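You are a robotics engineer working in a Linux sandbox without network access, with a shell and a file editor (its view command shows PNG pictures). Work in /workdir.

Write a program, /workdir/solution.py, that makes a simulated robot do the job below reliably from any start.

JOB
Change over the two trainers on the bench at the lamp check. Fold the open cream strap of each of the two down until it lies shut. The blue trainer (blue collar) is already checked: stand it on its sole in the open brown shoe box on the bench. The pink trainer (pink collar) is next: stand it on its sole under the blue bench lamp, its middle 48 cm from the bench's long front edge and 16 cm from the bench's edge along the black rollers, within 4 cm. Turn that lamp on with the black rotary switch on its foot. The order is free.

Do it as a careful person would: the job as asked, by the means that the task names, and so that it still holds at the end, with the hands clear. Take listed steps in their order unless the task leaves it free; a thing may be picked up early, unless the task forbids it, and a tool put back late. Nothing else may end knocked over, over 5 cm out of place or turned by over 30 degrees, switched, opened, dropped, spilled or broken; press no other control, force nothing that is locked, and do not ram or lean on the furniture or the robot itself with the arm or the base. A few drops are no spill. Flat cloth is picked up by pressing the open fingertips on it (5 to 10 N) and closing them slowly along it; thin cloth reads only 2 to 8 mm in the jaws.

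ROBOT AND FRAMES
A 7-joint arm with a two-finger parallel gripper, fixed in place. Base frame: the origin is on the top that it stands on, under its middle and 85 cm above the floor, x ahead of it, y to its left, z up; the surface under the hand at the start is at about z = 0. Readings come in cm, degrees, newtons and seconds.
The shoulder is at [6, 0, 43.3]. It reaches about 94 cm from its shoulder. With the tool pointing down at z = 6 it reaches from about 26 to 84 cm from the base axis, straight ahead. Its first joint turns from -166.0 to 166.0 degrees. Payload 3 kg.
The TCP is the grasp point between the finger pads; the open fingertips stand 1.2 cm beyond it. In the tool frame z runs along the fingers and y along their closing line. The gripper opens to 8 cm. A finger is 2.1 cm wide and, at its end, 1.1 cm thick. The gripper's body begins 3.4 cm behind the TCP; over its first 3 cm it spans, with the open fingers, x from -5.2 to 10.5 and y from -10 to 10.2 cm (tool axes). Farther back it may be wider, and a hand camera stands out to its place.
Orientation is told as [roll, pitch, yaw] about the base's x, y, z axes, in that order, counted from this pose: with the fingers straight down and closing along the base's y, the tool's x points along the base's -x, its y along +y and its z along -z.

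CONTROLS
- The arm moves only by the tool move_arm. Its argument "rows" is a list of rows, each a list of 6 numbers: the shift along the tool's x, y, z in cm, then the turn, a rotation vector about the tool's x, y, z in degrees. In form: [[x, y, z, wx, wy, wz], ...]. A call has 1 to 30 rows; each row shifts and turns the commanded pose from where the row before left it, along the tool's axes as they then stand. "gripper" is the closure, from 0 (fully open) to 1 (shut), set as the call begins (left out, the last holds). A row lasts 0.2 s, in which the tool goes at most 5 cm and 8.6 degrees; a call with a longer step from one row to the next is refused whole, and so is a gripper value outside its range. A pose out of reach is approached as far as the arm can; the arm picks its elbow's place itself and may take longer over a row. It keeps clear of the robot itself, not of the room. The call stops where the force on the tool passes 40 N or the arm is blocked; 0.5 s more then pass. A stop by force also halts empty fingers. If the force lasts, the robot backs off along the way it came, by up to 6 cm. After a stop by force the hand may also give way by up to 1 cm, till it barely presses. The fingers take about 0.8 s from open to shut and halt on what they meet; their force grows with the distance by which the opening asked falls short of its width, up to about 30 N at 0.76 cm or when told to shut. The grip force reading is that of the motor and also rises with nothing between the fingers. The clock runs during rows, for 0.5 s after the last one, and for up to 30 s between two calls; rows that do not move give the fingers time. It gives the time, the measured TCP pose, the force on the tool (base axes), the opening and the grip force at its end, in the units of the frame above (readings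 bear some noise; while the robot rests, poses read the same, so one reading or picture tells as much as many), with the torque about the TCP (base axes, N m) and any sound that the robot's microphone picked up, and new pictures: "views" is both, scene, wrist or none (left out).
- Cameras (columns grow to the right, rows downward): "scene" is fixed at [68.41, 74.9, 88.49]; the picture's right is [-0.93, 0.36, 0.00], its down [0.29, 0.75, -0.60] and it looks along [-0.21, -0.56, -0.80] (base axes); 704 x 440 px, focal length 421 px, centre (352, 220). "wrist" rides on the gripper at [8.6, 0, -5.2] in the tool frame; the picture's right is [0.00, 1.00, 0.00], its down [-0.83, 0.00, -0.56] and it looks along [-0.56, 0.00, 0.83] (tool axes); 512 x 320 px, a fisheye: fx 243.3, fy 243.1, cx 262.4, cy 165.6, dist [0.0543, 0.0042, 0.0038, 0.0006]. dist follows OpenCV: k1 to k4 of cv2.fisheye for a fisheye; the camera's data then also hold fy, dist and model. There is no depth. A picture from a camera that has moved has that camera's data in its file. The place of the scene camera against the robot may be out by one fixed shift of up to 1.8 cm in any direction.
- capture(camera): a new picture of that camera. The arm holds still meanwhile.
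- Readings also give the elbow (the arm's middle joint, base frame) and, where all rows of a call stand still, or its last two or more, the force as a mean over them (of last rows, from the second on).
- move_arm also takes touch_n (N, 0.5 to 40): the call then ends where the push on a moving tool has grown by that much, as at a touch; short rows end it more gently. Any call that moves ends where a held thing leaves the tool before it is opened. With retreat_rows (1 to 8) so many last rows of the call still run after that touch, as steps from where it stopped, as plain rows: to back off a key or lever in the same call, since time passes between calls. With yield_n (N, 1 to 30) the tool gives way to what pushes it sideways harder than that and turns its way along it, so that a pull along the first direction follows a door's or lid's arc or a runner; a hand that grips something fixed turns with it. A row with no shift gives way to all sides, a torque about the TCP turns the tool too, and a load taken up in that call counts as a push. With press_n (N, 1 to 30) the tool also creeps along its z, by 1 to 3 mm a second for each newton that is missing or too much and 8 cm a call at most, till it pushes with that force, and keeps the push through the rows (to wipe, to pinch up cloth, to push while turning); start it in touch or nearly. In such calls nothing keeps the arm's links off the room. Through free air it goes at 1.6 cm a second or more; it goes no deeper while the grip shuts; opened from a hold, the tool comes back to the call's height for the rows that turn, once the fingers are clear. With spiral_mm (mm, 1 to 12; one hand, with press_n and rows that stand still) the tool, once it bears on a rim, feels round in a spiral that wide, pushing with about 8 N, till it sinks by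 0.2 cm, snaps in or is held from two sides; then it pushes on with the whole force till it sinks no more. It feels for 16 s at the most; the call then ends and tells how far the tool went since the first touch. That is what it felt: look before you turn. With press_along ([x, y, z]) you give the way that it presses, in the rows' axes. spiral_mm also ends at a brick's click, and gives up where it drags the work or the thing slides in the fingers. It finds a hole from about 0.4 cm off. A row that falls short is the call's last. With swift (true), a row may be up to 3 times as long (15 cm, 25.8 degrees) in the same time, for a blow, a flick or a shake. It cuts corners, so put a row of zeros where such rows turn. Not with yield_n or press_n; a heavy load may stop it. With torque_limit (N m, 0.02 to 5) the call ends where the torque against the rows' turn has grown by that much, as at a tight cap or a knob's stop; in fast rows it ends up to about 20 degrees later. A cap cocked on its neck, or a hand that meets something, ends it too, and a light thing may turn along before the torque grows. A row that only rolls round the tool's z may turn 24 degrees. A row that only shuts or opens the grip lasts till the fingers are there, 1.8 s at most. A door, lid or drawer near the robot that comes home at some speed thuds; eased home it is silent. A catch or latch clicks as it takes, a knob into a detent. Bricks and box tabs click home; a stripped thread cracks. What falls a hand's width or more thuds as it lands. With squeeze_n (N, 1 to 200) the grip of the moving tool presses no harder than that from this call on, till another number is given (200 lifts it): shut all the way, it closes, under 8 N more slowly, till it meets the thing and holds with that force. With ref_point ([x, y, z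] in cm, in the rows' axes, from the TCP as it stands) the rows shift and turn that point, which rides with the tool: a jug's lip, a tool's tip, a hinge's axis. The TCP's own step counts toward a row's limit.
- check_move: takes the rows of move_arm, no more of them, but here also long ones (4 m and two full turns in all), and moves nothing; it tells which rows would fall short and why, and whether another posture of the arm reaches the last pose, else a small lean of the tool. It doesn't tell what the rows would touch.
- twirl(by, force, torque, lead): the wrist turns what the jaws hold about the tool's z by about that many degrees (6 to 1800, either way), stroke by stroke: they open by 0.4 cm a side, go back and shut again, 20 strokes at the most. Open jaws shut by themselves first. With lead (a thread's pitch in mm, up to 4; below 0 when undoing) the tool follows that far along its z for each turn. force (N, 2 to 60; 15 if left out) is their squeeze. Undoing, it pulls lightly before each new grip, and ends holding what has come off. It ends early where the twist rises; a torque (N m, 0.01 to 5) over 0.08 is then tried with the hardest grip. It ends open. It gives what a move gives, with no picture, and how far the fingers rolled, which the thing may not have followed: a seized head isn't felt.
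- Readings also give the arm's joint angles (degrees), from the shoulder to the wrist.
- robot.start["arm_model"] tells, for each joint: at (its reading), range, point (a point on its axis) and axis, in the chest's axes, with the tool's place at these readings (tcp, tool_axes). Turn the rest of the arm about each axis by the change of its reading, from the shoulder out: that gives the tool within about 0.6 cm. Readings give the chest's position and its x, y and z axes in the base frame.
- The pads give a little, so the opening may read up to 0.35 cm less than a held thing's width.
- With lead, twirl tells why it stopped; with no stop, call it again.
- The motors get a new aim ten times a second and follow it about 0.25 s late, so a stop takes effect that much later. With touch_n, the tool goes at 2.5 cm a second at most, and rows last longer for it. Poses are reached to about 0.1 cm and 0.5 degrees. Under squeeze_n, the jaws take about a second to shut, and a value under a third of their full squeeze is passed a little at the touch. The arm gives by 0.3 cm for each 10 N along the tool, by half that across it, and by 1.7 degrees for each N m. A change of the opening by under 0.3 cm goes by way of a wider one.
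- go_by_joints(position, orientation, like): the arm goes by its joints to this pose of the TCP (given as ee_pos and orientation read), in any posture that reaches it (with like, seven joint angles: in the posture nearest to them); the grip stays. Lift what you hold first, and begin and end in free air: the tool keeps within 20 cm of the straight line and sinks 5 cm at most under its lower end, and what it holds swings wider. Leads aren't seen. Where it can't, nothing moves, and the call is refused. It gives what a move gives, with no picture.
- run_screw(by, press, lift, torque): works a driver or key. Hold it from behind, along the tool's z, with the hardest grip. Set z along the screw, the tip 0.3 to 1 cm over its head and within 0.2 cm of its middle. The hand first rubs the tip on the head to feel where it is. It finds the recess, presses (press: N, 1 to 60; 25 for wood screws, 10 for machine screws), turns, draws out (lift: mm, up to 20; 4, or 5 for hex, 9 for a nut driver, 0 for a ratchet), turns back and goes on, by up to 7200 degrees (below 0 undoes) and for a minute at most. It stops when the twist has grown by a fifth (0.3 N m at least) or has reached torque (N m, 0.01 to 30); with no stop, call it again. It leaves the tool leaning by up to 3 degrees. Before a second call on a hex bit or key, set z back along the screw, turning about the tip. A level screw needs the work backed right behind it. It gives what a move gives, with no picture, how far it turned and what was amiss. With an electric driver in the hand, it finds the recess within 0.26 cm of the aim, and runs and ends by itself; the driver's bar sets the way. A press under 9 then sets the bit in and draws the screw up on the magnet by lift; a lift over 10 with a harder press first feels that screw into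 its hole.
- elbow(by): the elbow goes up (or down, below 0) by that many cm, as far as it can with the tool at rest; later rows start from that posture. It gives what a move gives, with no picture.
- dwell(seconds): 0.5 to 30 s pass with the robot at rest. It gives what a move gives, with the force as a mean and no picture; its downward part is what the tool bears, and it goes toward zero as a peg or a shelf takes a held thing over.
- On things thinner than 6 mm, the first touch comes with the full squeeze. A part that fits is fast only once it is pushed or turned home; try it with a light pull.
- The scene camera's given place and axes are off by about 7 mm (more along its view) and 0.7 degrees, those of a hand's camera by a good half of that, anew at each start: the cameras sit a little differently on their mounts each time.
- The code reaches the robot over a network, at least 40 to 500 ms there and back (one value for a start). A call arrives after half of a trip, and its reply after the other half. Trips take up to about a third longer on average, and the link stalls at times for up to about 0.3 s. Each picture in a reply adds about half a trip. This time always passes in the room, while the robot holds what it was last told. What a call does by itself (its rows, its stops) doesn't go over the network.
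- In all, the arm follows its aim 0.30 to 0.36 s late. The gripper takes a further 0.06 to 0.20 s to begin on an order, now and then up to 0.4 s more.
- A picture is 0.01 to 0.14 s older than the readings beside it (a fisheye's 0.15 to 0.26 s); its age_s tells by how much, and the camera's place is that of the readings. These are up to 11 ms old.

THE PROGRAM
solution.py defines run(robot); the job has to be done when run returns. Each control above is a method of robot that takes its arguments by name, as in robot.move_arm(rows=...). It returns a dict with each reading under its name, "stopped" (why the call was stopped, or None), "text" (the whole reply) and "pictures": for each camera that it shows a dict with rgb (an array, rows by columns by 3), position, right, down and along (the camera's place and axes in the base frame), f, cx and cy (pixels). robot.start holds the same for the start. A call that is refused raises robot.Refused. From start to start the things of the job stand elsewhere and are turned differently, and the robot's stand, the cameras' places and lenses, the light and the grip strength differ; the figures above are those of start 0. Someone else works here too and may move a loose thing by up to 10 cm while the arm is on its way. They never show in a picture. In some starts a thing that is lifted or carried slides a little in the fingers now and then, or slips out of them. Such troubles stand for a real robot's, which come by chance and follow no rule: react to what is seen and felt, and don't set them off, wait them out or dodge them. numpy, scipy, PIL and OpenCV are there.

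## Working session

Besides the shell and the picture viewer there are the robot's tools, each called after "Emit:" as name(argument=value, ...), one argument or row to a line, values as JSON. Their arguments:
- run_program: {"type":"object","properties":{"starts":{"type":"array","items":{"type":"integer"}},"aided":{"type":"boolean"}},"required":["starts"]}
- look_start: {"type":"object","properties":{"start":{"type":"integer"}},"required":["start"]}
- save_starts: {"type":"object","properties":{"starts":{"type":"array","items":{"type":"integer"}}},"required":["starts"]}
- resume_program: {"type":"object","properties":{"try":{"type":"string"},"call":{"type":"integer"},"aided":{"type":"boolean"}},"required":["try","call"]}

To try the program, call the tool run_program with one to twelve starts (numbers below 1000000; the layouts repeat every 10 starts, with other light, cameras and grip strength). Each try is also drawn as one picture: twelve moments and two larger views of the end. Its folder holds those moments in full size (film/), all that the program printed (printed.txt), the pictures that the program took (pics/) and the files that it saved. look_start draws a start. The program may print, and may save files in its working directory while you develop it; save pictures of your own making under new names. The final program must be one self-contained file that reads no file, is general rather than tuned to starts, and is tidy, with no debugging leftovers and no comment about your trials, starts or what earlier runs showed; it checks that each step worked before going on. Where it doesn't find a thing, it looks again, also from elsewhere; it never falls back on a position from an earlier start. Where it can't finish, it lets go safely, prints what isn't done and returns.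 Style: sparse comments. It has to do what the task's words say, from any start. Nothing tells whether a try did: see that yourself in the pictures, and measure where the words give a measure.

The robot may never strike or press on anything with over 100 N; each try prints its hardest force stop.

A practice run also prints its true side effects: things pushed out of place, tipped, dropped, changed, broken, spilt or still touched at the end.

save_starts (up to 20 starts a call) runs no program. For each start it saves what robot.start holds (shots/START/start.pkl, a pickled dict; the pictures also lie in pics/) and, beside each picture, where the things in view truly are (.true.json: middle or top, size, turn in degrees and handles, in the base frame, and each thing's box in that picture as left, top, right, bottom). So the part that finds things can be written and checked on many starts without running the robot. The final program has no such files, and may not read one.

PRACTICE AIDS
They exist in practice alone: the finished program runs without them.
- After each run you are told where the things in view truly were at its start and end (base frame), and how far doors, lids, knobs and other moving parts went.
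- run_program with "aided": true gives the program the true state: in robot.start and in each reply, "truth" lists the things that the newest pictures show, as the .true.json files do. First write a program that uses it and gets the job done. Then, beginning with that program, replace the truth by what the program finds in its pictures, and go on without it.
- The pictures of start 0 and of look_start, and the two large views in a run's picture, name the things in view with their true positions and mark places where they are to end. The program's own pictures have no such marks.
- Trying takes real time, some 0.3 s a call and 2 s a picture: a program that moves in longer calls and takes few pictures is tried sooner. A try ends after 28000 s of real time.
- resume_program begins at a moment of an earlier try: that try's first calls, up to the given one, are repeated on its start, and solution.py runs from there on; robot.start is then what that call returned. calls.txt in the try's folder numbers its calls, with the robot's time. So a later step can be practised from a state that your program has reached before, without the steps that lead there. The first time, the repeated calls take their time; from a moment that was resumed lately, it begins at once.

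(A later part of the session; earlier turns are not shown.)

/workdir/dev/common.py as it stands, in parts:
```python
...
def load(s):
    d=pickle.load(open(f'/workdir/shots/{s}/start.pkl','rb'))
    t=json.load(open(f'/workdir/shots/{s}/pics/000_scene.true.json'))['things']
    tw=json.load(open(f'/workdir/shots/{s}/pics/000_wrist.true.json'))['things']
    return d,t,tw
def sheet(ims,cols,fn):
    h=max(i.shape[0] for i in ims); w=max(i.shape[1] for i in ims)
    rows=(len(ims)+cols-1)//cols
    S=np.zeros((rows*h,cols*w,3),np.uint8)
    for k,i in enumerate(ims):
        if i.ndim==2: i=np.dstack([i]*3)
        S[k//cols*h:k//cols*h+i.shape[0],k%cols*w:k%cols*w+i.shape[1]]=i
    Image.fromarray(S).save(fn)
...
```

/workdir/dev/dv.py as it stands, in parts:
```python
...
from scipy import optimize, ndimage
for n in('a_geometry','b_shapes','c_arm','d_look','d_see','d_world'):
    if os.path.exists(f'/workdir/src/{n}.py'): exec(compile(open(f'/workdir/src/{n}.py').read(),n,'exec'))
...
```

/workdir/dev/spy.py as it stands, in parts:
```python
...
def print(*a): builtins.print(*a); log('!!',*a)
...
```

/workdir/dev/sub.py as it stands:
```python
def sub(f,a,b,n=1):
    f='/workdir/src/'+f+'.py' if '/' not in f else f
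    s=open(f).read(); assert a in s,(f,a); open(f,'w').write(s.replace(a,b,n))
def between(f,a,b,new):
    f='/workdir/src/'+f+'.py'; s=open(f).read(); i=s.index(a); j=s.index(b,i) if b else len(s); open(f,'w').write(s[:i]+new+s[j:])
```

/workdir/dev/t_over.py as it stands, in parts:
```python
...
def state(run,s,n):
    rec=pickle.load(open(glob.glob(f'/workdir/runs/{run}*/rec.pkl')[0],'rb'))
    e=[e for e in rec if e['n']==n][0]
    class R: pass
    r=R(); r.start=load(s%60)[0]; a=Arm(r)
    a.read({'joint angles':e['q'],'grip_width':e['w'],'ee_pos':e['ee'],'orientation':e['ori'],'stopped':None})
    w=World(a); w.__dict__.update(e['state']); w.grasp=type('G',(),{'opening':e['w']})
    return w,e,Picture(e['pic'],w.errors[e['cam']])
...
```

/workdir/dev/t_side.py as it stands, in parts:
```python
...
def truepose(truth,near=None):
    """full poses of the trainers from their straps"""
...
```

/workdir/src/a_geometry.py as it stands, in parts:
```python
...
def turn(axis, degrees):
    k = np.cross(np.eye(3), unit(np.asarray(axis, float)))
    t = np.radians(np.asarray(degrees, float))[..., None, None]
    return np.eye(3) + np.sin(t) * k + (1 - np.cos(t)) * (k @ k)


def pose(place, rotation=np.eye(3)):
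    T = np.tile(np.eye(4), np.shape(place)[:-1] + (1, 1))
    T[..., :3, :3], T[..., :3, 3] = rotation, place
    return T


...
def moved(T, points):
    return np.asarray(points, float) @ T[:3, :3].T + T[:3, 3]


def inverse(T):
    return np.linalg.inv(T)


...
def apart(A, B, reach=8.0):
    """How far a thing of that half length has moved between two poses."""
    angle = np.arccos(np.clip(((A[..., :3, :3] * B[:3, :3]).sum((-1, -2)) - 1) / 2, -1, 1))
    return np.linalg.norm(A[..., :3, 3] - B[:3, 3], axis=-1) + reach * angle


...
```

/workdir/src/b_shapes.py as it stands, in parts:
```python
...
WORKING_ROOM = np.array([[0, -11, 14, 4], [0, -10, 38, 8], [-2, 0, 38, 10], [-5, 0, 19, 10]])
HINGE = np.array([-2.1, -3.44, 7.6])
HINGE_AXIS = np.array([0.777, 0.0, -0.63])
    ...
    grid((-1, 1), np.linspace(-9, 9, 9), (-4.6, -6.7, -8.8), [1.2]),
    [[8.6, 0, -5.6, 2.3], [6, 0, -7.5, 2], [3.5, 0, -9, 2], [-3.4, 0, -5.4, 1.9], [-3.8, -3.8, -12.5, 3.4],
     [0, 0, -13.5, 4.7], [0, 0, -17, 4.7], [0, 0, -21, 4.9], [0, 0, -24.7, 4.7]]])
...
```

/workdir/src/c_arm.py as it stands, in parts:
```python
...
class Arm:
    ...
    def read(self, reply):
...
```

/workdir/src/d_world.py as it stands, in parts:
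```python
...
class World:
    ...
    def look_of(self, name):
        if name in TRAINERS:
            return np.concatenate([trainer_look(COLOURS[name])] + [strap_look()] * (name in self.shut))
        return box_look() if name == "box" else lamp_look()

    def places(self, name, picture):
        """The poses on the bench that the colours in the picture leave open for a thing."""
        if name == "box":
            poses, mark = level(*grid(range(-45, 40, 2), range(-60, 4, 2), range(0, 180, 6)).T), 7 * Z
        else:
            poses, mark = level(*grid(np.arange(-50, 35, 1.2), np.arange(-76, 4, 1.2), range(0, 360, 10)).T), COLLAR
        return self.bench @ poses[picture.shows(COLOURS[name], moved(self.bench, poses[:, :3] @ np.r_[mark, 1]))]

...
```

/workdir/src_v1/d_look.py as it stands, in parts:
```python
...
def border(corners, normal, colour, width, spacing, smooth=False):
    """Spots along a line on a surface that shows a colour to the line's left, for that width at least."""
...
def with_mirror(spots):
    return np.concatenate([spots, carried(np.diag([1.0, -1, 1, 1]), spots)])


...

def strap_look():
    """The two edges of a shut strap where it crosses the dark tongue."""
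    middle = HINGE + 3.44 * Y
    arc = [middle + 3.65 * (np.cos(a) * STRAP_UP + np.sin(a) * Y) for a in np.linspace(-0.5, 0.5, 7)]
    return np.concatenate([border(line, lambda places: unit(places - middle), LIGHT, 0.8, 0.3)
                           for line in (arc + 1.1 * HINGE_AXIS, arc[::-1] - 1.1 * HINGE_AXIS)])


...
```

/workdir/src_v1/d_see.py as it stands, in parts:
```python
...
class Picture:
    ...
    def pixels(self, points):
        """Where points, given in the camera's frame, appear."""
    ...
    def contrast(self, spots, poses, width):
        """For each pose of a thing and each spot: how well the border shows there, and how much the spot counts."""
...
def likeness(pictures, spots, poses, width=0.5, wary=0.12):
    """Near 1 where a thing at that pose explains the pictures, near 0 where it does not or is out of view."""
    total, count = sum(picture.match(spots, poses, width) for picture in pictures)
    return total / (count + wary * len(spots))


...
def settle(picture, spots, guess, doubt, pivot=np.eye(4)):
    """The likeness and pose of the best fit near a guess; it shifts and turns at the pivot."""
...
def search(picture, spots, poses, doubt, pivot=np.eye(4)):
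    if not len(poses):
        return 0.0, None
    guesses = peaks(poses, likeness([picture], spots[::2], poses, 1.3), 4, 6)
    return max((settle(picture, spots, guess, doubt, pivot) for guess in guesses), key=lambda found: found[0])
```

View /workdir/viz/a.png

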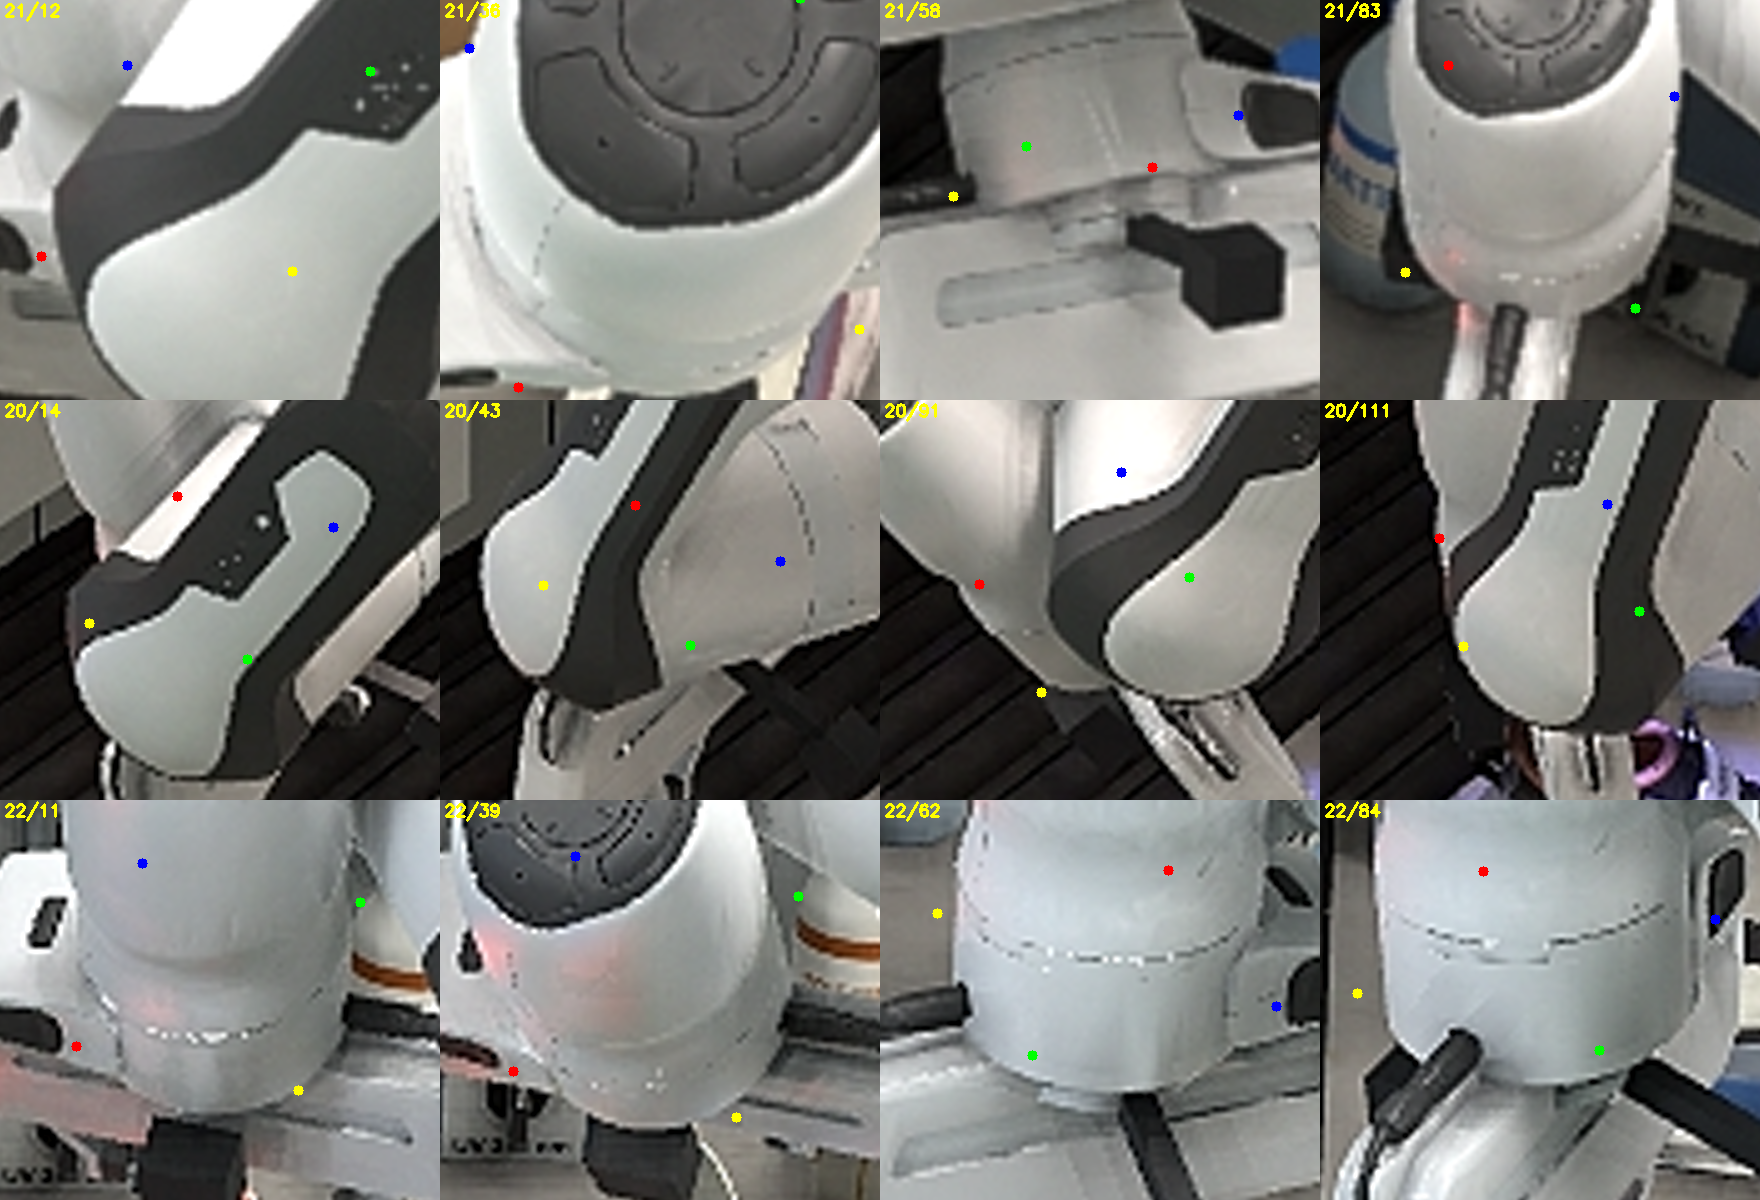

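```bash
cd /workdir; python - <<'E'
exec(open('dev/sub.py').read())
sub('b_shapes','[-3.8, -3.8, -12.5, 3.4],','[0, -5.6, -12.5, 3],')
E
dev/lg 019_start24 200 | awk '/PICK/{c++} c>=2' | head -90; python dev/t_side.py
```

```text
PICK blue
   37 82.0 move n1 [ -8.6 -41.   16.2] F[-1.4, 0.3, 0.0] w8.01  
   38 85.8 move n15 [ -8.7 -41.1   9.1] F[-0.1, 0.5, 0.2] w8.01  
   39 87.8 move n1 [ -8.7 -41.1   9.1] F[-0.2, -0.6, -0.4] w5.65  
   40 89.4 move n4 [ -8.6 -41.   10.6] F[-0.4, -0.3, -2.3] w5.65  
  look | blue HELD [-14.  -38.    1.6] 152 t0 E0.1/-0/t0 | pink scene [-13.7 -16.6  -0. ] 62 t0 s0.61 E0.3/0/t0 | box scene [ 16.6 -13.5  -0. ] 174 t0 s0.45 E0.2/0/t0
SET_DOWN aside
   43 92.1 go_b n0 [ -7.7 -37.4  11.7] F[-0.1, -0.1, -1.3] w5.65  
   44 93.6 go_b n0 [ -6.8 -32.7  13. ] F[-0.3, -0.1, -1.3] w5.65  
  look | blue HELD [ -9.7 -37.7   4. ] -120 t1 E0.2/-0/t1 | pink wrist [-13.7 -16.9  -0. ] 59 t0 s0.49 E0.1/-3/t0 | box scene [ 16.6 -13.5  -0. ] 174 t0 s0.45 E0.2/0/t0
   47 95.2 move n1 [ -7.  -32.8  12.9] F[0.4, 0.8, -2.0] w5.65  
   48 97.7 move n11 [ -7.  -32.8   9. ] F[0.1, 0.5, -1.1] w5.65  s 10: touch 
   49 99.1 move n1 [ -7.  -32.8   9.1] F[-0.6, 0.2, -0.1] w7.96  
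   50 100.5 move n3 [ -7.1 -32.9  12.9] F[0.1, -0.6, 0.0] w7.96  
FIND blue
   51 104.3 go_b n0 [ -5.8 -32.   19.2] F[-1.4, -0.3, -0.1] w7.96  
   52 105.8 go_b n0 [ -8.6 -32.9  27.2] F[-1.3, -0.3, 0.2] w7.96  
  look | blue wrist [ -9.9 -37.9  -0. ] -120 t0 s0.73 E0.2/-0/t0 | pink wrist [-13.8 -16.8  -0. ] 62 t0 s0.60 E0.1/-0/t0 | box wrist [ 16.8 -13.6  -0. ] 174 t0 s0.35 E0.1/-0/t0
FOLD blue
   55 108.8 go_b n0 [ -8.6 -35.6  23.9] F[1.0, -0.3, 0.2] w7.96  
   56 110.3 go_b n0 [ -7.2 -38.9  21.4] F[0.1, -0.1, -0.3] w7.96  
  look | blue wrist [-10.  -37.9  -0. ] -121 t0 s0.72 E0.1/-1/t0 | pink wrist [-13.9 -16.8  -0. ] 61 t0 s0.55 E0.1/-1/t0 | box wrist [ 16.7 -13.6  -0. ] 174 t0 s0.31 E0.0/-0/t0
   59 112.7 move n5 [-19.3 -32.4  17.2] F[-0.5, 0.7, 0.0] w0.0  
   60 115.8 move n12 [-19.5 -32.3  11.1] F[-0.3, 1.4, 1.7] w0.0  
   61 122.6 move n30 [-10.  -39.9  12. ] F[-0.1, -0.7, 0.5] w0.0  
   62 124.2 move n3 [ -9.2 -40.1  11.5] F[-1.0, 1.2, 2.6] w0.0 click s 3: touch 
   63 125.8 move n4 [ -7.3 -38.8  21.5] F[-0.2, 0.7, 0.2] w0.0  
  look | blue scene [-10.  -37.9  -0. ] -121 t0 s0.06 E1.5/0/t0 | pink wrist [-13.9 -16.8  -0. ] 61 t0 s0.56 E0.1/-1/t0 | box scene [ 16.7 -13.6  -0. ] 174 t0 s0.45 E0.0/-0/t0
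FIND blue
   66 128.5 go_b n0 [ -8.7 -35.4  23.7] F[0.3, 0.6, -0.1] w0.0  
   67 130.1 go_b n0 [ -8.7 -32.8  27.1] F[0.4, 0.3, 0.6] w0.0  
  look | blue scene [-10.  -37.9  -0. ] -121 t0 s0.06 E1.5/0/t0 | pink wrist [-13.9 -16.8  -0. ] 62 t0 s0.51 E0.1/0/t0 | box wrist [ 16.7 -13.5  -0. ] 174 t0 s0.31 E0.1/-0/t0
   70 132.3 go_b n0 [ -8.7 -33.1  35.1] F[0.1, -0.4, -0.8] w0.0  
  look | blue scene [-10.  -37.9  -0. ] -121 t0 s0.06 E1.5/0/t0 | pink wrist [-13.9 -16.8  -0. ] 62 t0 s0.53 E0.1/0/t0 | box scene [ 16.7 -13.5  -0. ] 174 t0 s0.46 E0.1/-0/t0
   73 135.6 go_b n0 [ -8.5 -14.4  33.1] F[-0.3, -0.3, -0.3] w0.0  
  look | blue wrist [ -8.5 -38.5   0. ] -121 t0 s0.58 E0.2/-0/t0 | pink wrist [-13.9 -16.8  -0. ] 61 t0 s0.65 E0.1/-1/t0 | box wrist [ 16.8 -13.6  -0. ] 174 t0 s0.42 E0.1/0/t0
FOLD pink
   76 144.1 go_b n0 [ -9.  -16.7  26.8] F[-0.5, 0.1, -0.8] w0.0  
   77 145.8 go_b n0 [-18.  -14.5  20.6] F[-0.3, 0.5, -0.3] w0.0  
  look | blue wrist [ -8.6 -38.5   0. ] -121 t0 s0.55 E0.2/0/t0 | pink wrist [-13.9 -16.8  -0. ] 61 t0 s0.60 E0.1/-1/t0 | box wrist [ 16.8 -13.5  -0. ] 174 t0 s0.32 E0.2/-0/t0
   80 149.0 move n6 [ -4.7 -22.1  17.3] F[0.2, 0.3, -0.8] w0.0  
   81 152.4 move n13 [ -4.3 -22.1  11.4] F[0.8, -0.4, 0.5] w0.0  
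   82 159.2 move n30 [-14.1 -14.8  11.8] F[0.4, 1.1, 0.3] w0.0  
   83 160.5 move n3 [-15.  -14.7  11.2] F[-1.3, 0.1, 0.4] w0.0 click 
   84 162.2 move n4 [-18.1 -14.6  20.6] F[0.2, -0.1, -0.2] w0.0  
  look | blue wrist [ -8.6 -38.5   0. ] -121 t0 s0.54 E0.2/0/t0 | pink wrist [-13.9 -16.8  -0. ] 61 t0 s0.54 E0.1/-1/t0 | box wrist [ 16.8 -13.5  -0. ] 174 t0 s0.31 E0.1/-0/t0
FIND box
   87 168.1 go_b n0 [ -0.6 -10.8  24.4] F[0.3, 1.0, -0.4] w0.0  
   88 169.9 go_b n0 [13.  -9.8 27.1] F[0.8, -0.3, -0.3] w0.0  
  look | blue wrist [ -8.5 -38.4   0. ] -122 t0 s0.53 E0.3/-1/t0 | pink wrist [-13.7 -16.8  -0. ] 61 t0 s0.69 E0.2/-1/t0 | box wrist [ 16.8 -13.5  -0. ] 174 t0 s0.45 E0.1/0/t0
REACH_FOR blue box
   91 179.7 go_b n0 [ 2.9 -5.9 27.1] F[0.0, -0.1, -0.5] w0.0  
   92 181.6 go_b n0 [ -8.3 -26.3  17.5] F[-0.7, -0.1, -0.1] w0.0  
   93 182.7 go_b n0 [ -5.4 -33.4  16.1] F[0.3, 0.1, 0.3] w0.0  
  look | blue wrist [ -8.5 -38.4  -0. ] -121 t0 s0.66 E0.3/-0/t0 | pink wrist [-13.9 -16.9  -0. ] 60 t0 s0.57 E0.1/-2/t0 | box scene [ 16.8 -13.5  -0. ] 174 t0 s0.47 E0.1/0/t0
  grasp (array([-6. ,  0. ,  9.1]), array([ 0.2, -0. , -1. ]), 5.6) cpu8
PICK blue
   96 184.8 move n1 [ -5.3 -33.4  16.1] F[0.2, 0.3, -0.1] w7.98  
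   97 188.6 move n15 [ -5.3 -33.3   9.1] F[1.0, 0.3, 0.8] w7.98  
   98 190.6 move n1 [ -5.3 -33.3   9.1] F[-0.1, 0.4, 0.5] w5.63  
   99 192.2 move n4 [ -5.4 -33.1  10.6] F[0.7, -0.4, -1.8] w5.63  
  look | blue HELD [ -8.4 -38.3   1.7] -121 t1 E0.2/-1/t0 | pink wrist [-13.9 -16.9   0. ] 60 t0 s0.47 E0.1/-2/t0 | box scene [ 16.8 -13.5  -0. ] 174 t0 s0.47 E0.1/0/t0
SET_DOWN box
   102 194.6 go_b n0 [ -6.8 -27.4  15.2] F[-0.3, 1.2, -2.1] w5.63  
   103 196.2 go_b n0 [ -4.6 -11.3  28.1] F[0.8, 0.1, -1.7] w5.63  
   104 198.2 go_b n0 [  3.2 -11.3  27.3] F[-0.1, -0.4, -2.2] w5.63  
   105 200.1 go_b n0 [ 10.9 -12.6  26.2] F[1.0, 0.5, -1.9] w5.63  
  look | blue HELD [ 16.7 -14.3  17.3] -18 t1 E0.3/-1/t1 | pink scene [-13.9 -16.9   0. ] 60 t0 s0.65 E0.1/-2/t0 | box wrist [ 16.8 -13.4  -0. ] 174 t0 s0.40 E0.2/0/t0
   108 201.8 move n1 [ 10.7 -12.7  26.2] F[0.0, -0.3, -2.0] w5.63  
   109 208.6 move n30 [ 10.8 -12.6  11.5] F[0.4, 0.9, -2.9] w5.63  
   110 210.4 move n8 [ 10.8 -12.5   9.5] F[0.6, -0.5, -1.7] w5.63  s 6: touch 
   111 211.8 move n1 [ 10.8 -12.5   9.5] F[-0.4, 0.7, -0.1] w8.02  
   112 215.0 move n12 [ 10.8 -12.8  26.2] F[-0.1, -0.1, 0.0] w8.02  
FIND blue
   113 217.2 go_b n0 [ 13.  -10.6  27.1] F[-0.3, 0.4, -0.1] w8.02  
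  look | blue wrist [ 16.8 -14.4   0. ] -18 t0 s0.71 E0.5/-0/t0 | pink wrist [-13.7 -16.8   0. ] 61 t0 s0.64 E0.1/-1/t0 | box wrist [ 16.8 -13.5  -0. ] 174 t0 s0.46
SWITCH_ON
   116 218.7 move n1 [ 13.  -10.6  27.2] F[0.0, 0.1, -0.5] w8.02  
   117 224.7 go_b n0 [ 2.9 -5.9 27.1] F[0.1, 1.2, 0.2] w8.02  
   118 226.7 go_b n0 [ -8.3 -26.3  17.4] F[0.2, 0.8, -0.4] w8.02  
   119 228.1 go_b n0 [ -7.  -32.8  12.9] F[-0.5, 1.3, 0.1] w8.02  
   120 229.9 go_b n0 [ -8.3 -40.5   8.6] F[0.1, 0.5, 0.0] w8.02  
   121 231.6 go_b n0 [-11.7 -49.7   6.6] F[0.0, -0.1, 0.2] w8.02  
   122 233.4 go_b n0 [-17.4 -58.2   7.3] F[0.2, 0.0, -0.3] w8.02  
   123 235.3 go_b n0 [-23.8 -64.1   9.5] F[-0.2, 0.3, -0.1] w8.02  
   124 236.5 go_b n0 [-14.9 -61.8   8.9] F[-0.9, -0.6, 0.2] w8.02  
  look | blue scene [ 16.8 -14.4   0. ] -18 t0 s0.34 E0.5/-0/t0 | pink scene [-13.7 -16.8   0. ] 61 t0 s0.70 E0.1/-1/t0 | box scene [ 16.8 -13.5  -0. ] 174 t0 s0.49
   127 241.6 move n19 [-15.  -65.8   4. ] F[0.8, 0.2, -0.3] w8.02  
   128 243.1 move n4 [-15.4 -65.8   3.9] F[0.0, -0.1, 0.4] w8.02  
   129 244.7 move n4 [-15.7 -65.7   4. ] F[0.1, -0.2, 0.4] w8.02  
[[ -0.35   0.09  -0.93  36.89]
 [  0.94   0.1   -0.34 -26.37]
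 [  0.06  -0.99  -0.11   4.75]
 [  0.     0.     0.     1.  ]] [  1.4  -19.92  -2.06]
```

View /workdir/viz/a.png

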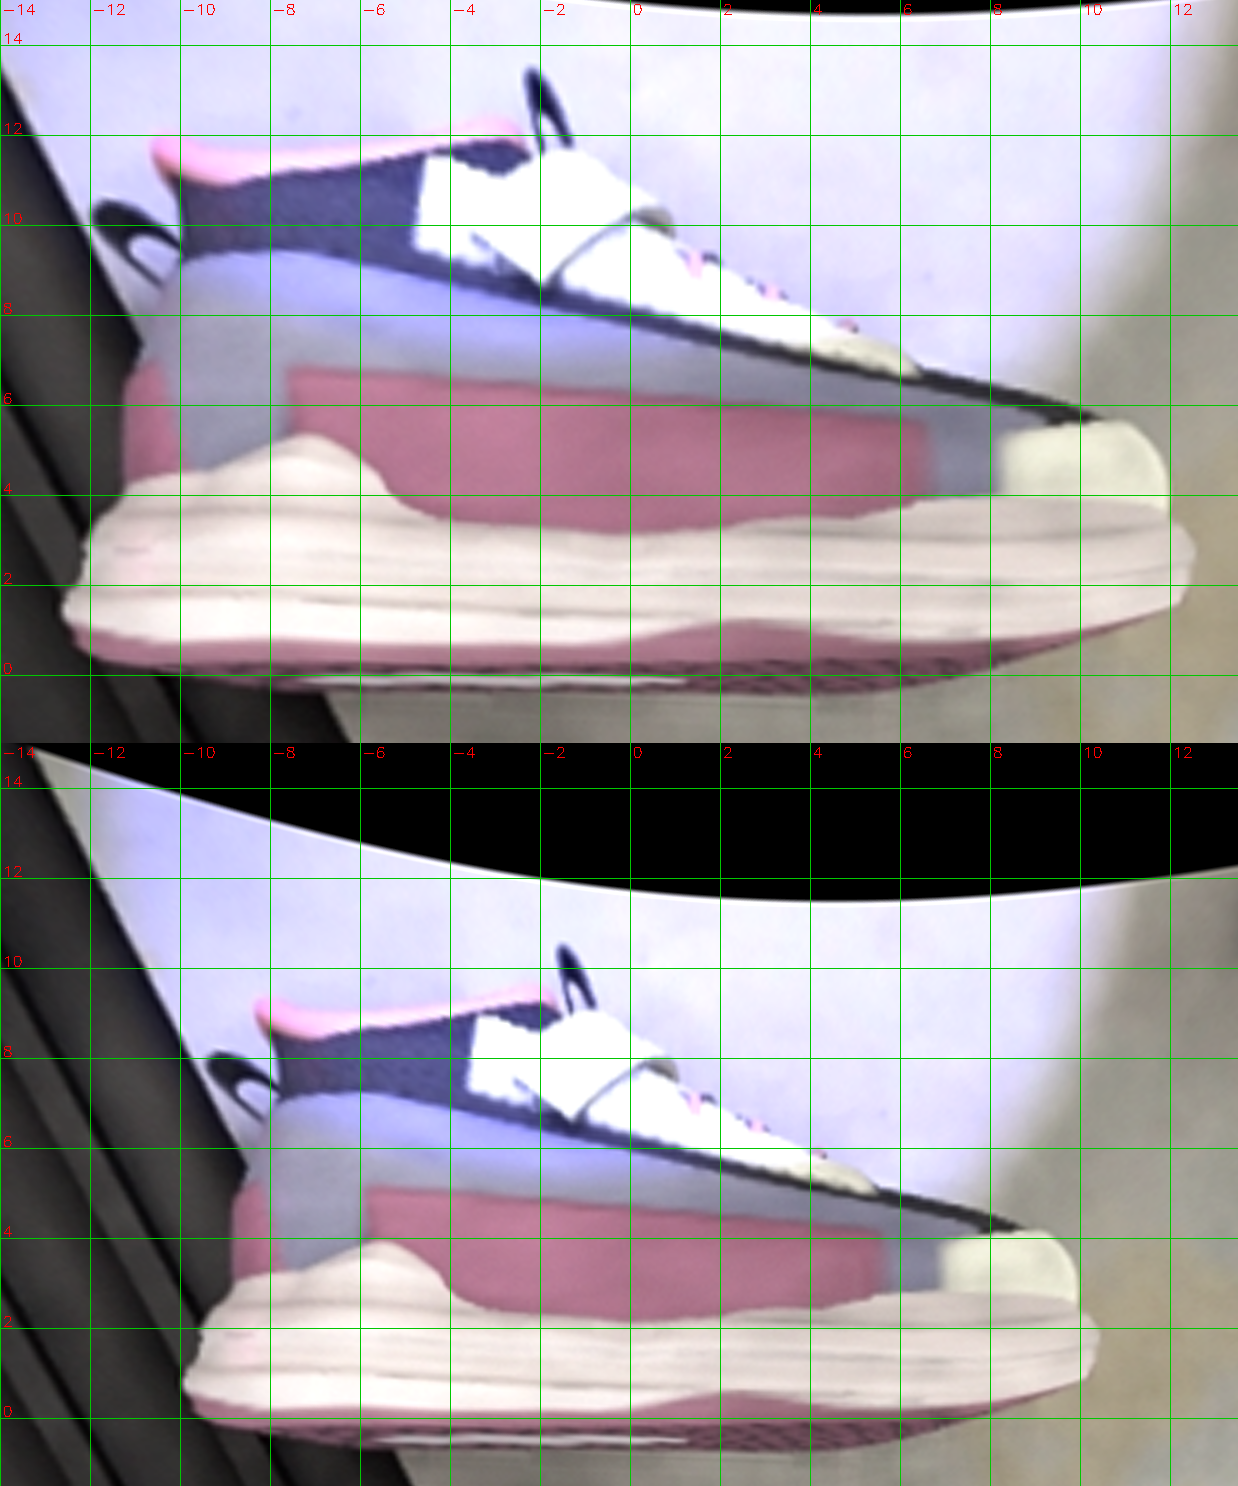

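```bash
cd /workdir; python - <<'E'
exec(open('dev/sub.py').read())
sub('d_look','''def strap_look():''','''def flank_look(colour):
    """What a trainer shows besides when it lies on its side."""
    panel = [[-6.1, 3.4, 4.2], [-6.1, 3.4, 5.3], [5.5, 3.9, 4.2], [5.5, 4.2, 2.7], [0, 4, 2.2], [-3.2, 3.7, 2.5]]
    band = [[8.2, 2.2, 4.85], [3.6, 3.2, 5.5], [-1.5, 3.1, 6.6], [-6.2, 2.9, 7.7], [-8.5, 2.3, 8]]
    sole = [[5.7, 4.6, 0.2], [2.2, 4.7, 0.4], [0.3, 4.3, 0.1], [-8.9, 3.3, 0.2]]
    return with_mirror(np.concatenate([border(panel[::-1], Y, colour, 1.4, 0.8), border(band, Y, DARK, 0.6, 0.8),
                                       border(sole, Y, LIGHT, 0.5, 1.0)]))


def strap_look():''')
sub('b_shapes','''HINGE = np''','''LOOP = pose([-1.9, 0, 12.8], turn(Y, -15))
ON_SIDE = [pose(4.75 * Z, turn(Y, -3.4) @ turn(X, 96 * side)) for side in (-1, 1)]
HINGE = np''')
E
cat > dev/t_lie.py <<'E'
exec(open('/workdir/dev/t_side.py').read().split("if __name__=='__main__':\n    w,e,p=state('019_start24',24,160)")[0])
rec=pickle.load(open('/workdir/runs/019_start24/rec.pkl','rb')); print([(e['n'],e['cam'][0]) for e in rec if e['n']>150][:40])
def draw(p,spots,T,k=3):
    im=cv2.resize(np.clip(p.data['rgb']*1.1,0,255).astype(np.uint8),None,fx=k,fy=k,interpolation=cv2.INTER_CUBIC)
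    st,wt=p.contrast(spots,[T],.5)
    px=lambda P:((p.pixels(moved(inverse(p.camera)@T,P))+.5)*k).astype(int)
    for a,b,s_,w_ in zip(px(spots['place']),px(spots['place']+.4*spots['side']),st[0],wt[0]):
        if w_>.3: c=(0,255,0) if s_>.3 else (255,0,0); cv2.circle(im,a.tolist(),2,c,-1); cv2.line(im,a.tolist(),b.tolist(),c,1)
    c=px([0,0,6]); x,y=int(np.clip(c[0]-330,0,im.shape[1]-660)),int(np.clip(c[1]-270,0,im.shape[0]-540)); return im[y:y+540,x:x+660].copy()
if __name__=='__main__':
  ims=[]
  for e in [e for e in rec if e['n']>156][:24]:
    w,e,p=state('019_start24',24,e['n']); T=[T for T in truepose(e['truth']) if T[2,2]<.5]
    if not T: continue
    T=T[0]; spots=np.concatenate([w.look_of('pink'),flank_look(PINK)]); s,F=settle(p,spots,T,[1,1,1,6,6,6])
    st=search(p,w.look_of('pink'),w.places('pink',p),FLAT)
    print(e['n'],e['cam'],'true %.2f fit %.2f err %.1f'%(likeness([p],spots,[T])[0],s,apart(F,T)),'standing %.2f'%st[0])
    if len(ims)<6: ims.append(draw(p,spots,F))
  sheet(ims,3,'/workdir/viz/a.png')
E
python dev/t_lie.py;  dev/lg 019_start24 230 | awk '/PICK/{c++} c>=4' | head -40
```

```text
[(151, 's'), (152, 'w'), (155, 's'), (156, 'w'), (159, 's'), (160, 'w'), (162, 's'), (163, 'w'), (165, 's'), (166, 'w'), (168, 's'), (169, 'w'), (171, 's'), (172, 'w'), (175, 's'), (176, 'w'), (180, 's'), (181, 'w'), (182, 's'), (183, 'w'), (186, 's'), (187, 'w'), (189, 's'), (190, 'w'), (192, 's'), (193, 'w'), (195, 's'), (196, 'w'), (199, 's'), (200, 'w'), (204, 's'), (205, 'w'), (206, 's'), (207, 'w'), (210, 's'), (211, 'w'), (213, 's'), (214, 'w'), (216, 's'), (217, 'w')]
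159 scene true 0.04 fit 0.00 err 0.6 standing 0.22
160 wrist true 0.09 fit 0.08 err 1.2 standing 0.26
162 scene true 0.09 fit 0.08 err 0.5 standing 0.28
163 wrist true 0.03 fit 0.08 err 1.0 standing 0.24
165 scene true 0.08 fit 0.12 err 0.6 standing 0.30
166 wrist true 0.08 fit 0.16 err 0.8 standing 0.25
168 scene true 0.03 fit 0.04 err 0.1 standing 0.17
169 wrist true 0.20 fit 0.25 err 0.5 standing 0.24
171 scene true 0.10 fit 0.14 err 0.6 standing 0.28
172 wrist true 0.23 fit 0.27 err 0.8 standing 0.24
175 scene true 0.10 fit 0.14 err 0.6 standing 0.30
176 wrist true -0.02 fit 0.09 err 0.6 standing 0.26
180 scene true 0.08 fit 0.11 err 0.6 standing 0.29
181 wrist true 0.24 fit 0.29 err 0.4 standing 0.21
182 scene true 0.08 fit 0.10 err 0.5 standing 0.28
183 wrist true 0.23 fit 0.29 err 0.4 standing 0.22
186 scene true 0.08 fit 0.08 err 0.5 standing 0.28
187 wrist true 0.02 fit 0.07 err 1.0 standing 0.24
189 scene true 0.08 fit 0.11 err 0.6 standing 0.29
190 wrist true 0.08 fit 0.17 err 0.8 standing 0.24
192 scene true -0.05 fit -0.01 err 0.9 standing 0.17
193 wrist true 0.06 fit 0.05 err 0.3 standing 0.23
195 scene true 0.10 fit 0.14 err 0.6 standing 0.28
196 wrist true 0.22 fit 0.27 err 0.8 standing 0.20
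PICK pink
   147 280.2 move n1 [-15.  -18.9  15.6] F[-0.7, 0.1, -0.3] w8.02  
   148 284.3 move n17 [-16.9 -21.9   9.1] F[0.5, 0.0, -0.5] w8.02  
   149 286.4 move n1 [-16.9 -21.9   9.1] F[-0.2, -0.4, 0.1] w5.73  
   150 288.4 move n4 [-16.8 -22.   10.7] F[0.5, -0.3, 1.4] w5.25  
  look | blue scene [ 16.8 -14.4   0. ] -18 t0 s0.33 E0.5/-0/t0 | pink HELD [-14.6 -17.8   0. ] 61 t0 E0.2/-0/t0 | box scene [ 16.8 -13.5  -0. ] 174 t0 s0.52
SET_DOWN lamp
   153 291.6 go_b n0 [ -9.7 -25.4  16.5] F[0.2, -0.4, -1.9] w5.22  
   154 294.1 go_b n0 [ -5.8 -31.5  22.1] F[0.3, 0.0, 0.5] w0.01  the held thing left the tool; the commanded pose is now the measured one
!! the pink trainer slipped out of the fingers
  look | blue wrist [ 17.4 -14.2   0. ] -22 t0 s0.31 E1.0/-4/t0 | pink - [ -7.4 -27.6   0. ] 153 t0 E11.9/-2/t96 | box wrist [ 16.7 -13.5  -0. ] 174 t0 s0.68
REACH_FOR pink lamp
   157 305.9 go_b n0 [ -6.1 -27.6  18.9] F[0.8, 0.4, -0.4] w0.01  
   158 307.7 go_b n0 [ -5.7 -28.5  16.1] F[-0.1, 0.3, 0.1] w0.01  
  look | blue scene [ 17.4 -14.2   0. ] -22 t0 s0.14 E1.0/-4/t0 | pink - [ -7.4 -27.6   0. ] 153 t0 E11.9/-2/t96 | box scene [ 16.7 -13.5  -0. ] 174 t0 s0.46
FIND pink
   161 310.6 go_b n0 [ -8.8 -22.5  27.2] F[-0.5, -0.4, -0.6] w0.01  
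  look | blue wrist [ 17.3 -14.3   0. ] -20 t0 s0.62 E0.8/-2/t0 | pink - [ -7.4 -27.6   0. ] 153 t0 E11.9/-2/t96 | box wrist [ 16.9 -13.5  -0. ] 174 t0 s0.38
   164 313.3 go_b n0 [ -8.6 -22.8  35.1] F[-0.4, 0.7, 0.4] w0.01  
  look | blue wrist [ 17.1 -14.3   0. ] -19 t0 s0.63 E0.7/-1/t0 | pink - [ -7.4 -27.6   0. ] 153 t0 E11.9/-2/t96 | box wrist [ 16.9 -13.8  -0. ] 174 t0 s0.44
   167 316.6 go_b n0 [-10.7 -13.2  33.1] F[0.5, -0.2, 0.0] w0.01  
  look | blue wrist [ 17.3 -14.4   0. ] -18 t0 s0.52 E0.8/-0/t0 | pink - [ -7.4 -27.6   0. ] 153 t0 E11.9/-2/t96 | box wrist [ 16.9 -13.7  -0. ] 174 t0 s0.51
   170 319.4 go_b n0 [-10.8 -34.3  30.9] F[0.1, -0.7, -1.4] w0.01  
  look | blue scene [ 17.3 -14.4   0. ] -18 t0 s0.40 E0.8/-0/t0 | pink - [ -7.4 -27.6   0. ] 153 t0 E11.9/-2/t96 | box scene [ 16.9 -13.7  -0. ] 174 t0 s0.48
   173 324.6 go_b n0 [ -7.4 -14.6  29.8] F[0.5, -0.4, 0.2] w0.01  
   174 326.3 go_b n0 [ 10.5 -10.5  33.1] F[0.0, -1.0, 0.6] w0.01  
  look | blue wrist [ 16.9 -14.4   0. ] -18 t0 s0.71 E0.5/-0/t0 | pink - [ -7.4 -27.6   0. ] 153 t0 E11.9/-2/t96 | box wrist [ 16.8 -13.6  -0. ] 174 t0 s0.48
   177 332.6 go_b n0 [ -7.4 -14.6  29.8] F[0.2, 0.5, 0.4] w0.01  
   178 334.3 go_b n0 [-12.  -22.8  29.9] F[0.6, 1.0, -0.2] w0.01  
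   179 335.9 go_b n0 [-18.2 -26.9  30.9] F[-0.2, 0.5, 1.3] w0.01  
  look | blue scene [ 16.9 -14.4   0. ] -18 t0 s0.37 E0.5/-0/t0 | pink - [ -7.4 -27.6   0. ] 153 t0 E11.9/-2/t96 | box scene [ 16.8 -13.6  -0. ] 174 t0 s0.50
!! the pink trainer was not found
  look | blue scene [ 16.9 -14.4   0. ] -18 t0 s0.37 E0.5/-0/t0 | pink - [ -7.4 -27.6   0. ] 153 t0 E11.9/-2/t96 | box scene [ 16.8 -13.6  -0. ] 174 t0 s0.50
FIND pink
   184 340.4 go_b n0 [-12.7 -26.6  28.3] F[0.4, -0.1, 0.1] w0.01  
   185 342.1 go_b n0 [ -8.8 -22.5  27.2] F[0.0, -0.5, 0.8] w0.01  
  look | blue wrist [ 17.3 -14.3   0. ] -20 t0 s0.60 E0.8/-2/t0 | pink - [ -7.4 -27.6   0. ] 153 t0 E11.9/-2/t96 | box wrist [ 16.9 -13.5  -0. ] 174 t0 s0.37
   188 345.4 go_b n0 [ -8.7 -22.7  35.1] F[0.4, -0.5, 0.3] w0.01  
  look | blue wrist [ 17.1 -14.3   0. ] -19 t0 s0.61 E0.7/-1/t0 | pink - [ -7.4 -27.6   0. ] 153 t0 E11.9/-2/t96 | box wrist [ 16.9 -13.7  -0. ] 174 t0 s0.44
   191 348.4 go_b n0 [-13.3 -13.1  33.1] F[-0.5, -0.1, 0.1] w0.01  
```

View /workdir/viz/a.png

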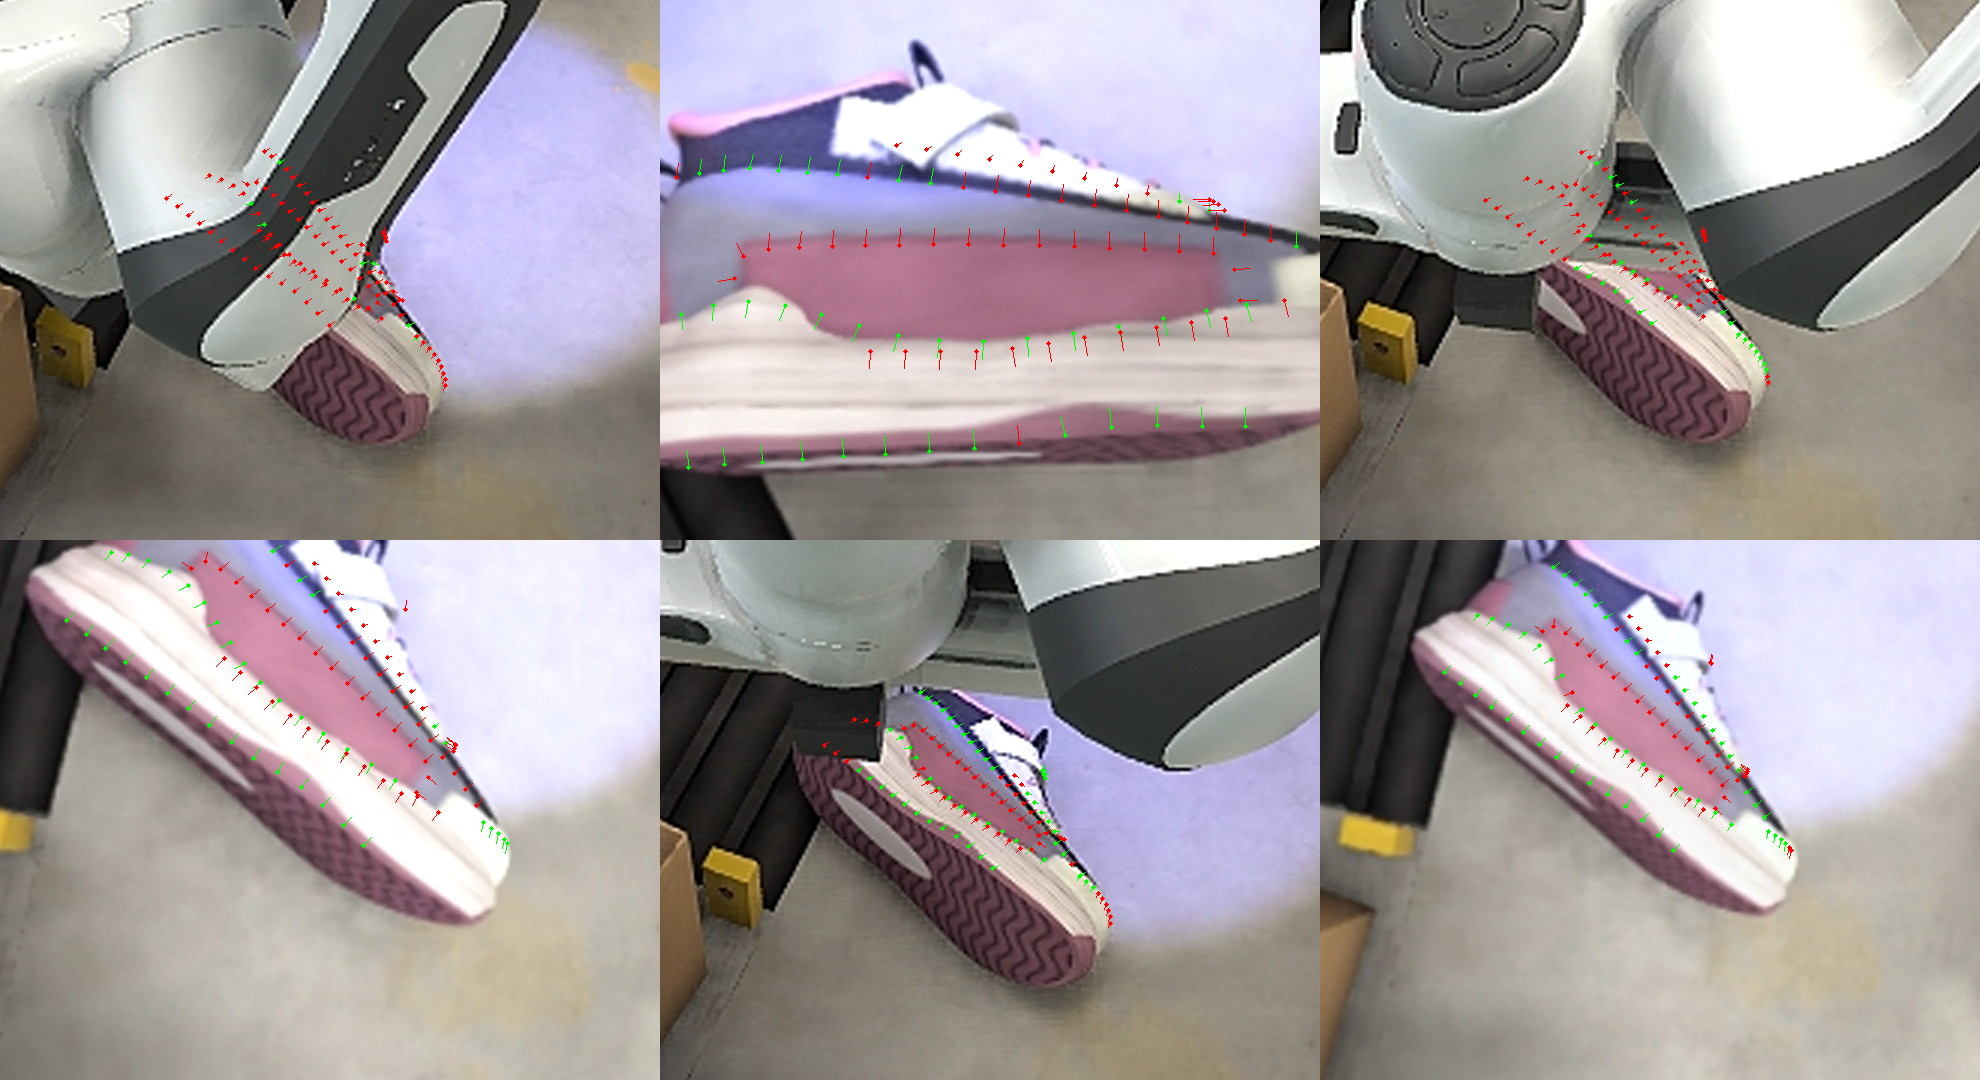

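```bash
cd /workdir; sed -i 's/border(panel\[::-1\], Y/border(panel, Y/' src/d_look.py; sed -i 's/    if len(ims)<6:/    if e["n"] in(160,166,169,172,175,181):/' dev/t_lie.py; python dev/t_lie.py | tail -24
```

```text
159 scene true 0.07 fit 0.07 err 0.6 standing 0.22
160 wrist true 0.40 fit 0.39 err 0.8 standing 0.26
162 scene true 0.19 fit 0.19 err 0.4 standing 0.28
163 wrist true 0.36 fit 0.37 err 0.7 standing 0.24
165 scene true 0.39 fit 0.39 err 0.3 standing 0.30
166 wrist true 0.38 fit 0.43 err 0.5 standing 0.25
168 scene true 0.03 fit 0.04 err 0.1 standing 0.17
169 wrist true 0.20 fit 0.24 err 0.5 standing 0.24
171 scene true 0.41 fit 0.42 err 0.4 standing 0.28
172 wrist true 0.49 fit 0.49 err 0.8 standing 0.24
175 scene true 0.41 fit 0.41 err 0.4 standing 0.30
176 wrist true 0.31 fit 0.39 err 0.6 standing 0.26
180 scene true 0.09 fit 0.13 err 0.7 standing 0.29
181 wrist true 0.51 fit 0.52 err 0.3 standing 0.21
182 scene true 0.10 fit 0.12 err 0.6 standing 0.28
183 wrist true 0.51 fit 0.52 err 0.3 standing 0.22
186 scene true 0.18 fit 0.18 err 0.4 standing 0.28
187 wrist true 0.35 fit 0.37 err 0.7 standing 0.24
189 scene true 0.39 fit 0.38 err 0.3 standing 0.29
190 wrist true 0.38 fit 0.43 err 0.5 standing 0.24
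192 scene true -0.03 fit -0.03 err 0.8 standing 0.17
193 wrist true 0.16 fit 0.15 err 0.3 standing 0.23
195 scene true 0.41 fit 0.42 err 0.4 standing 0.28
196 wrist true 0.49 fit 0.49 err 0.8 standing 0.20
```

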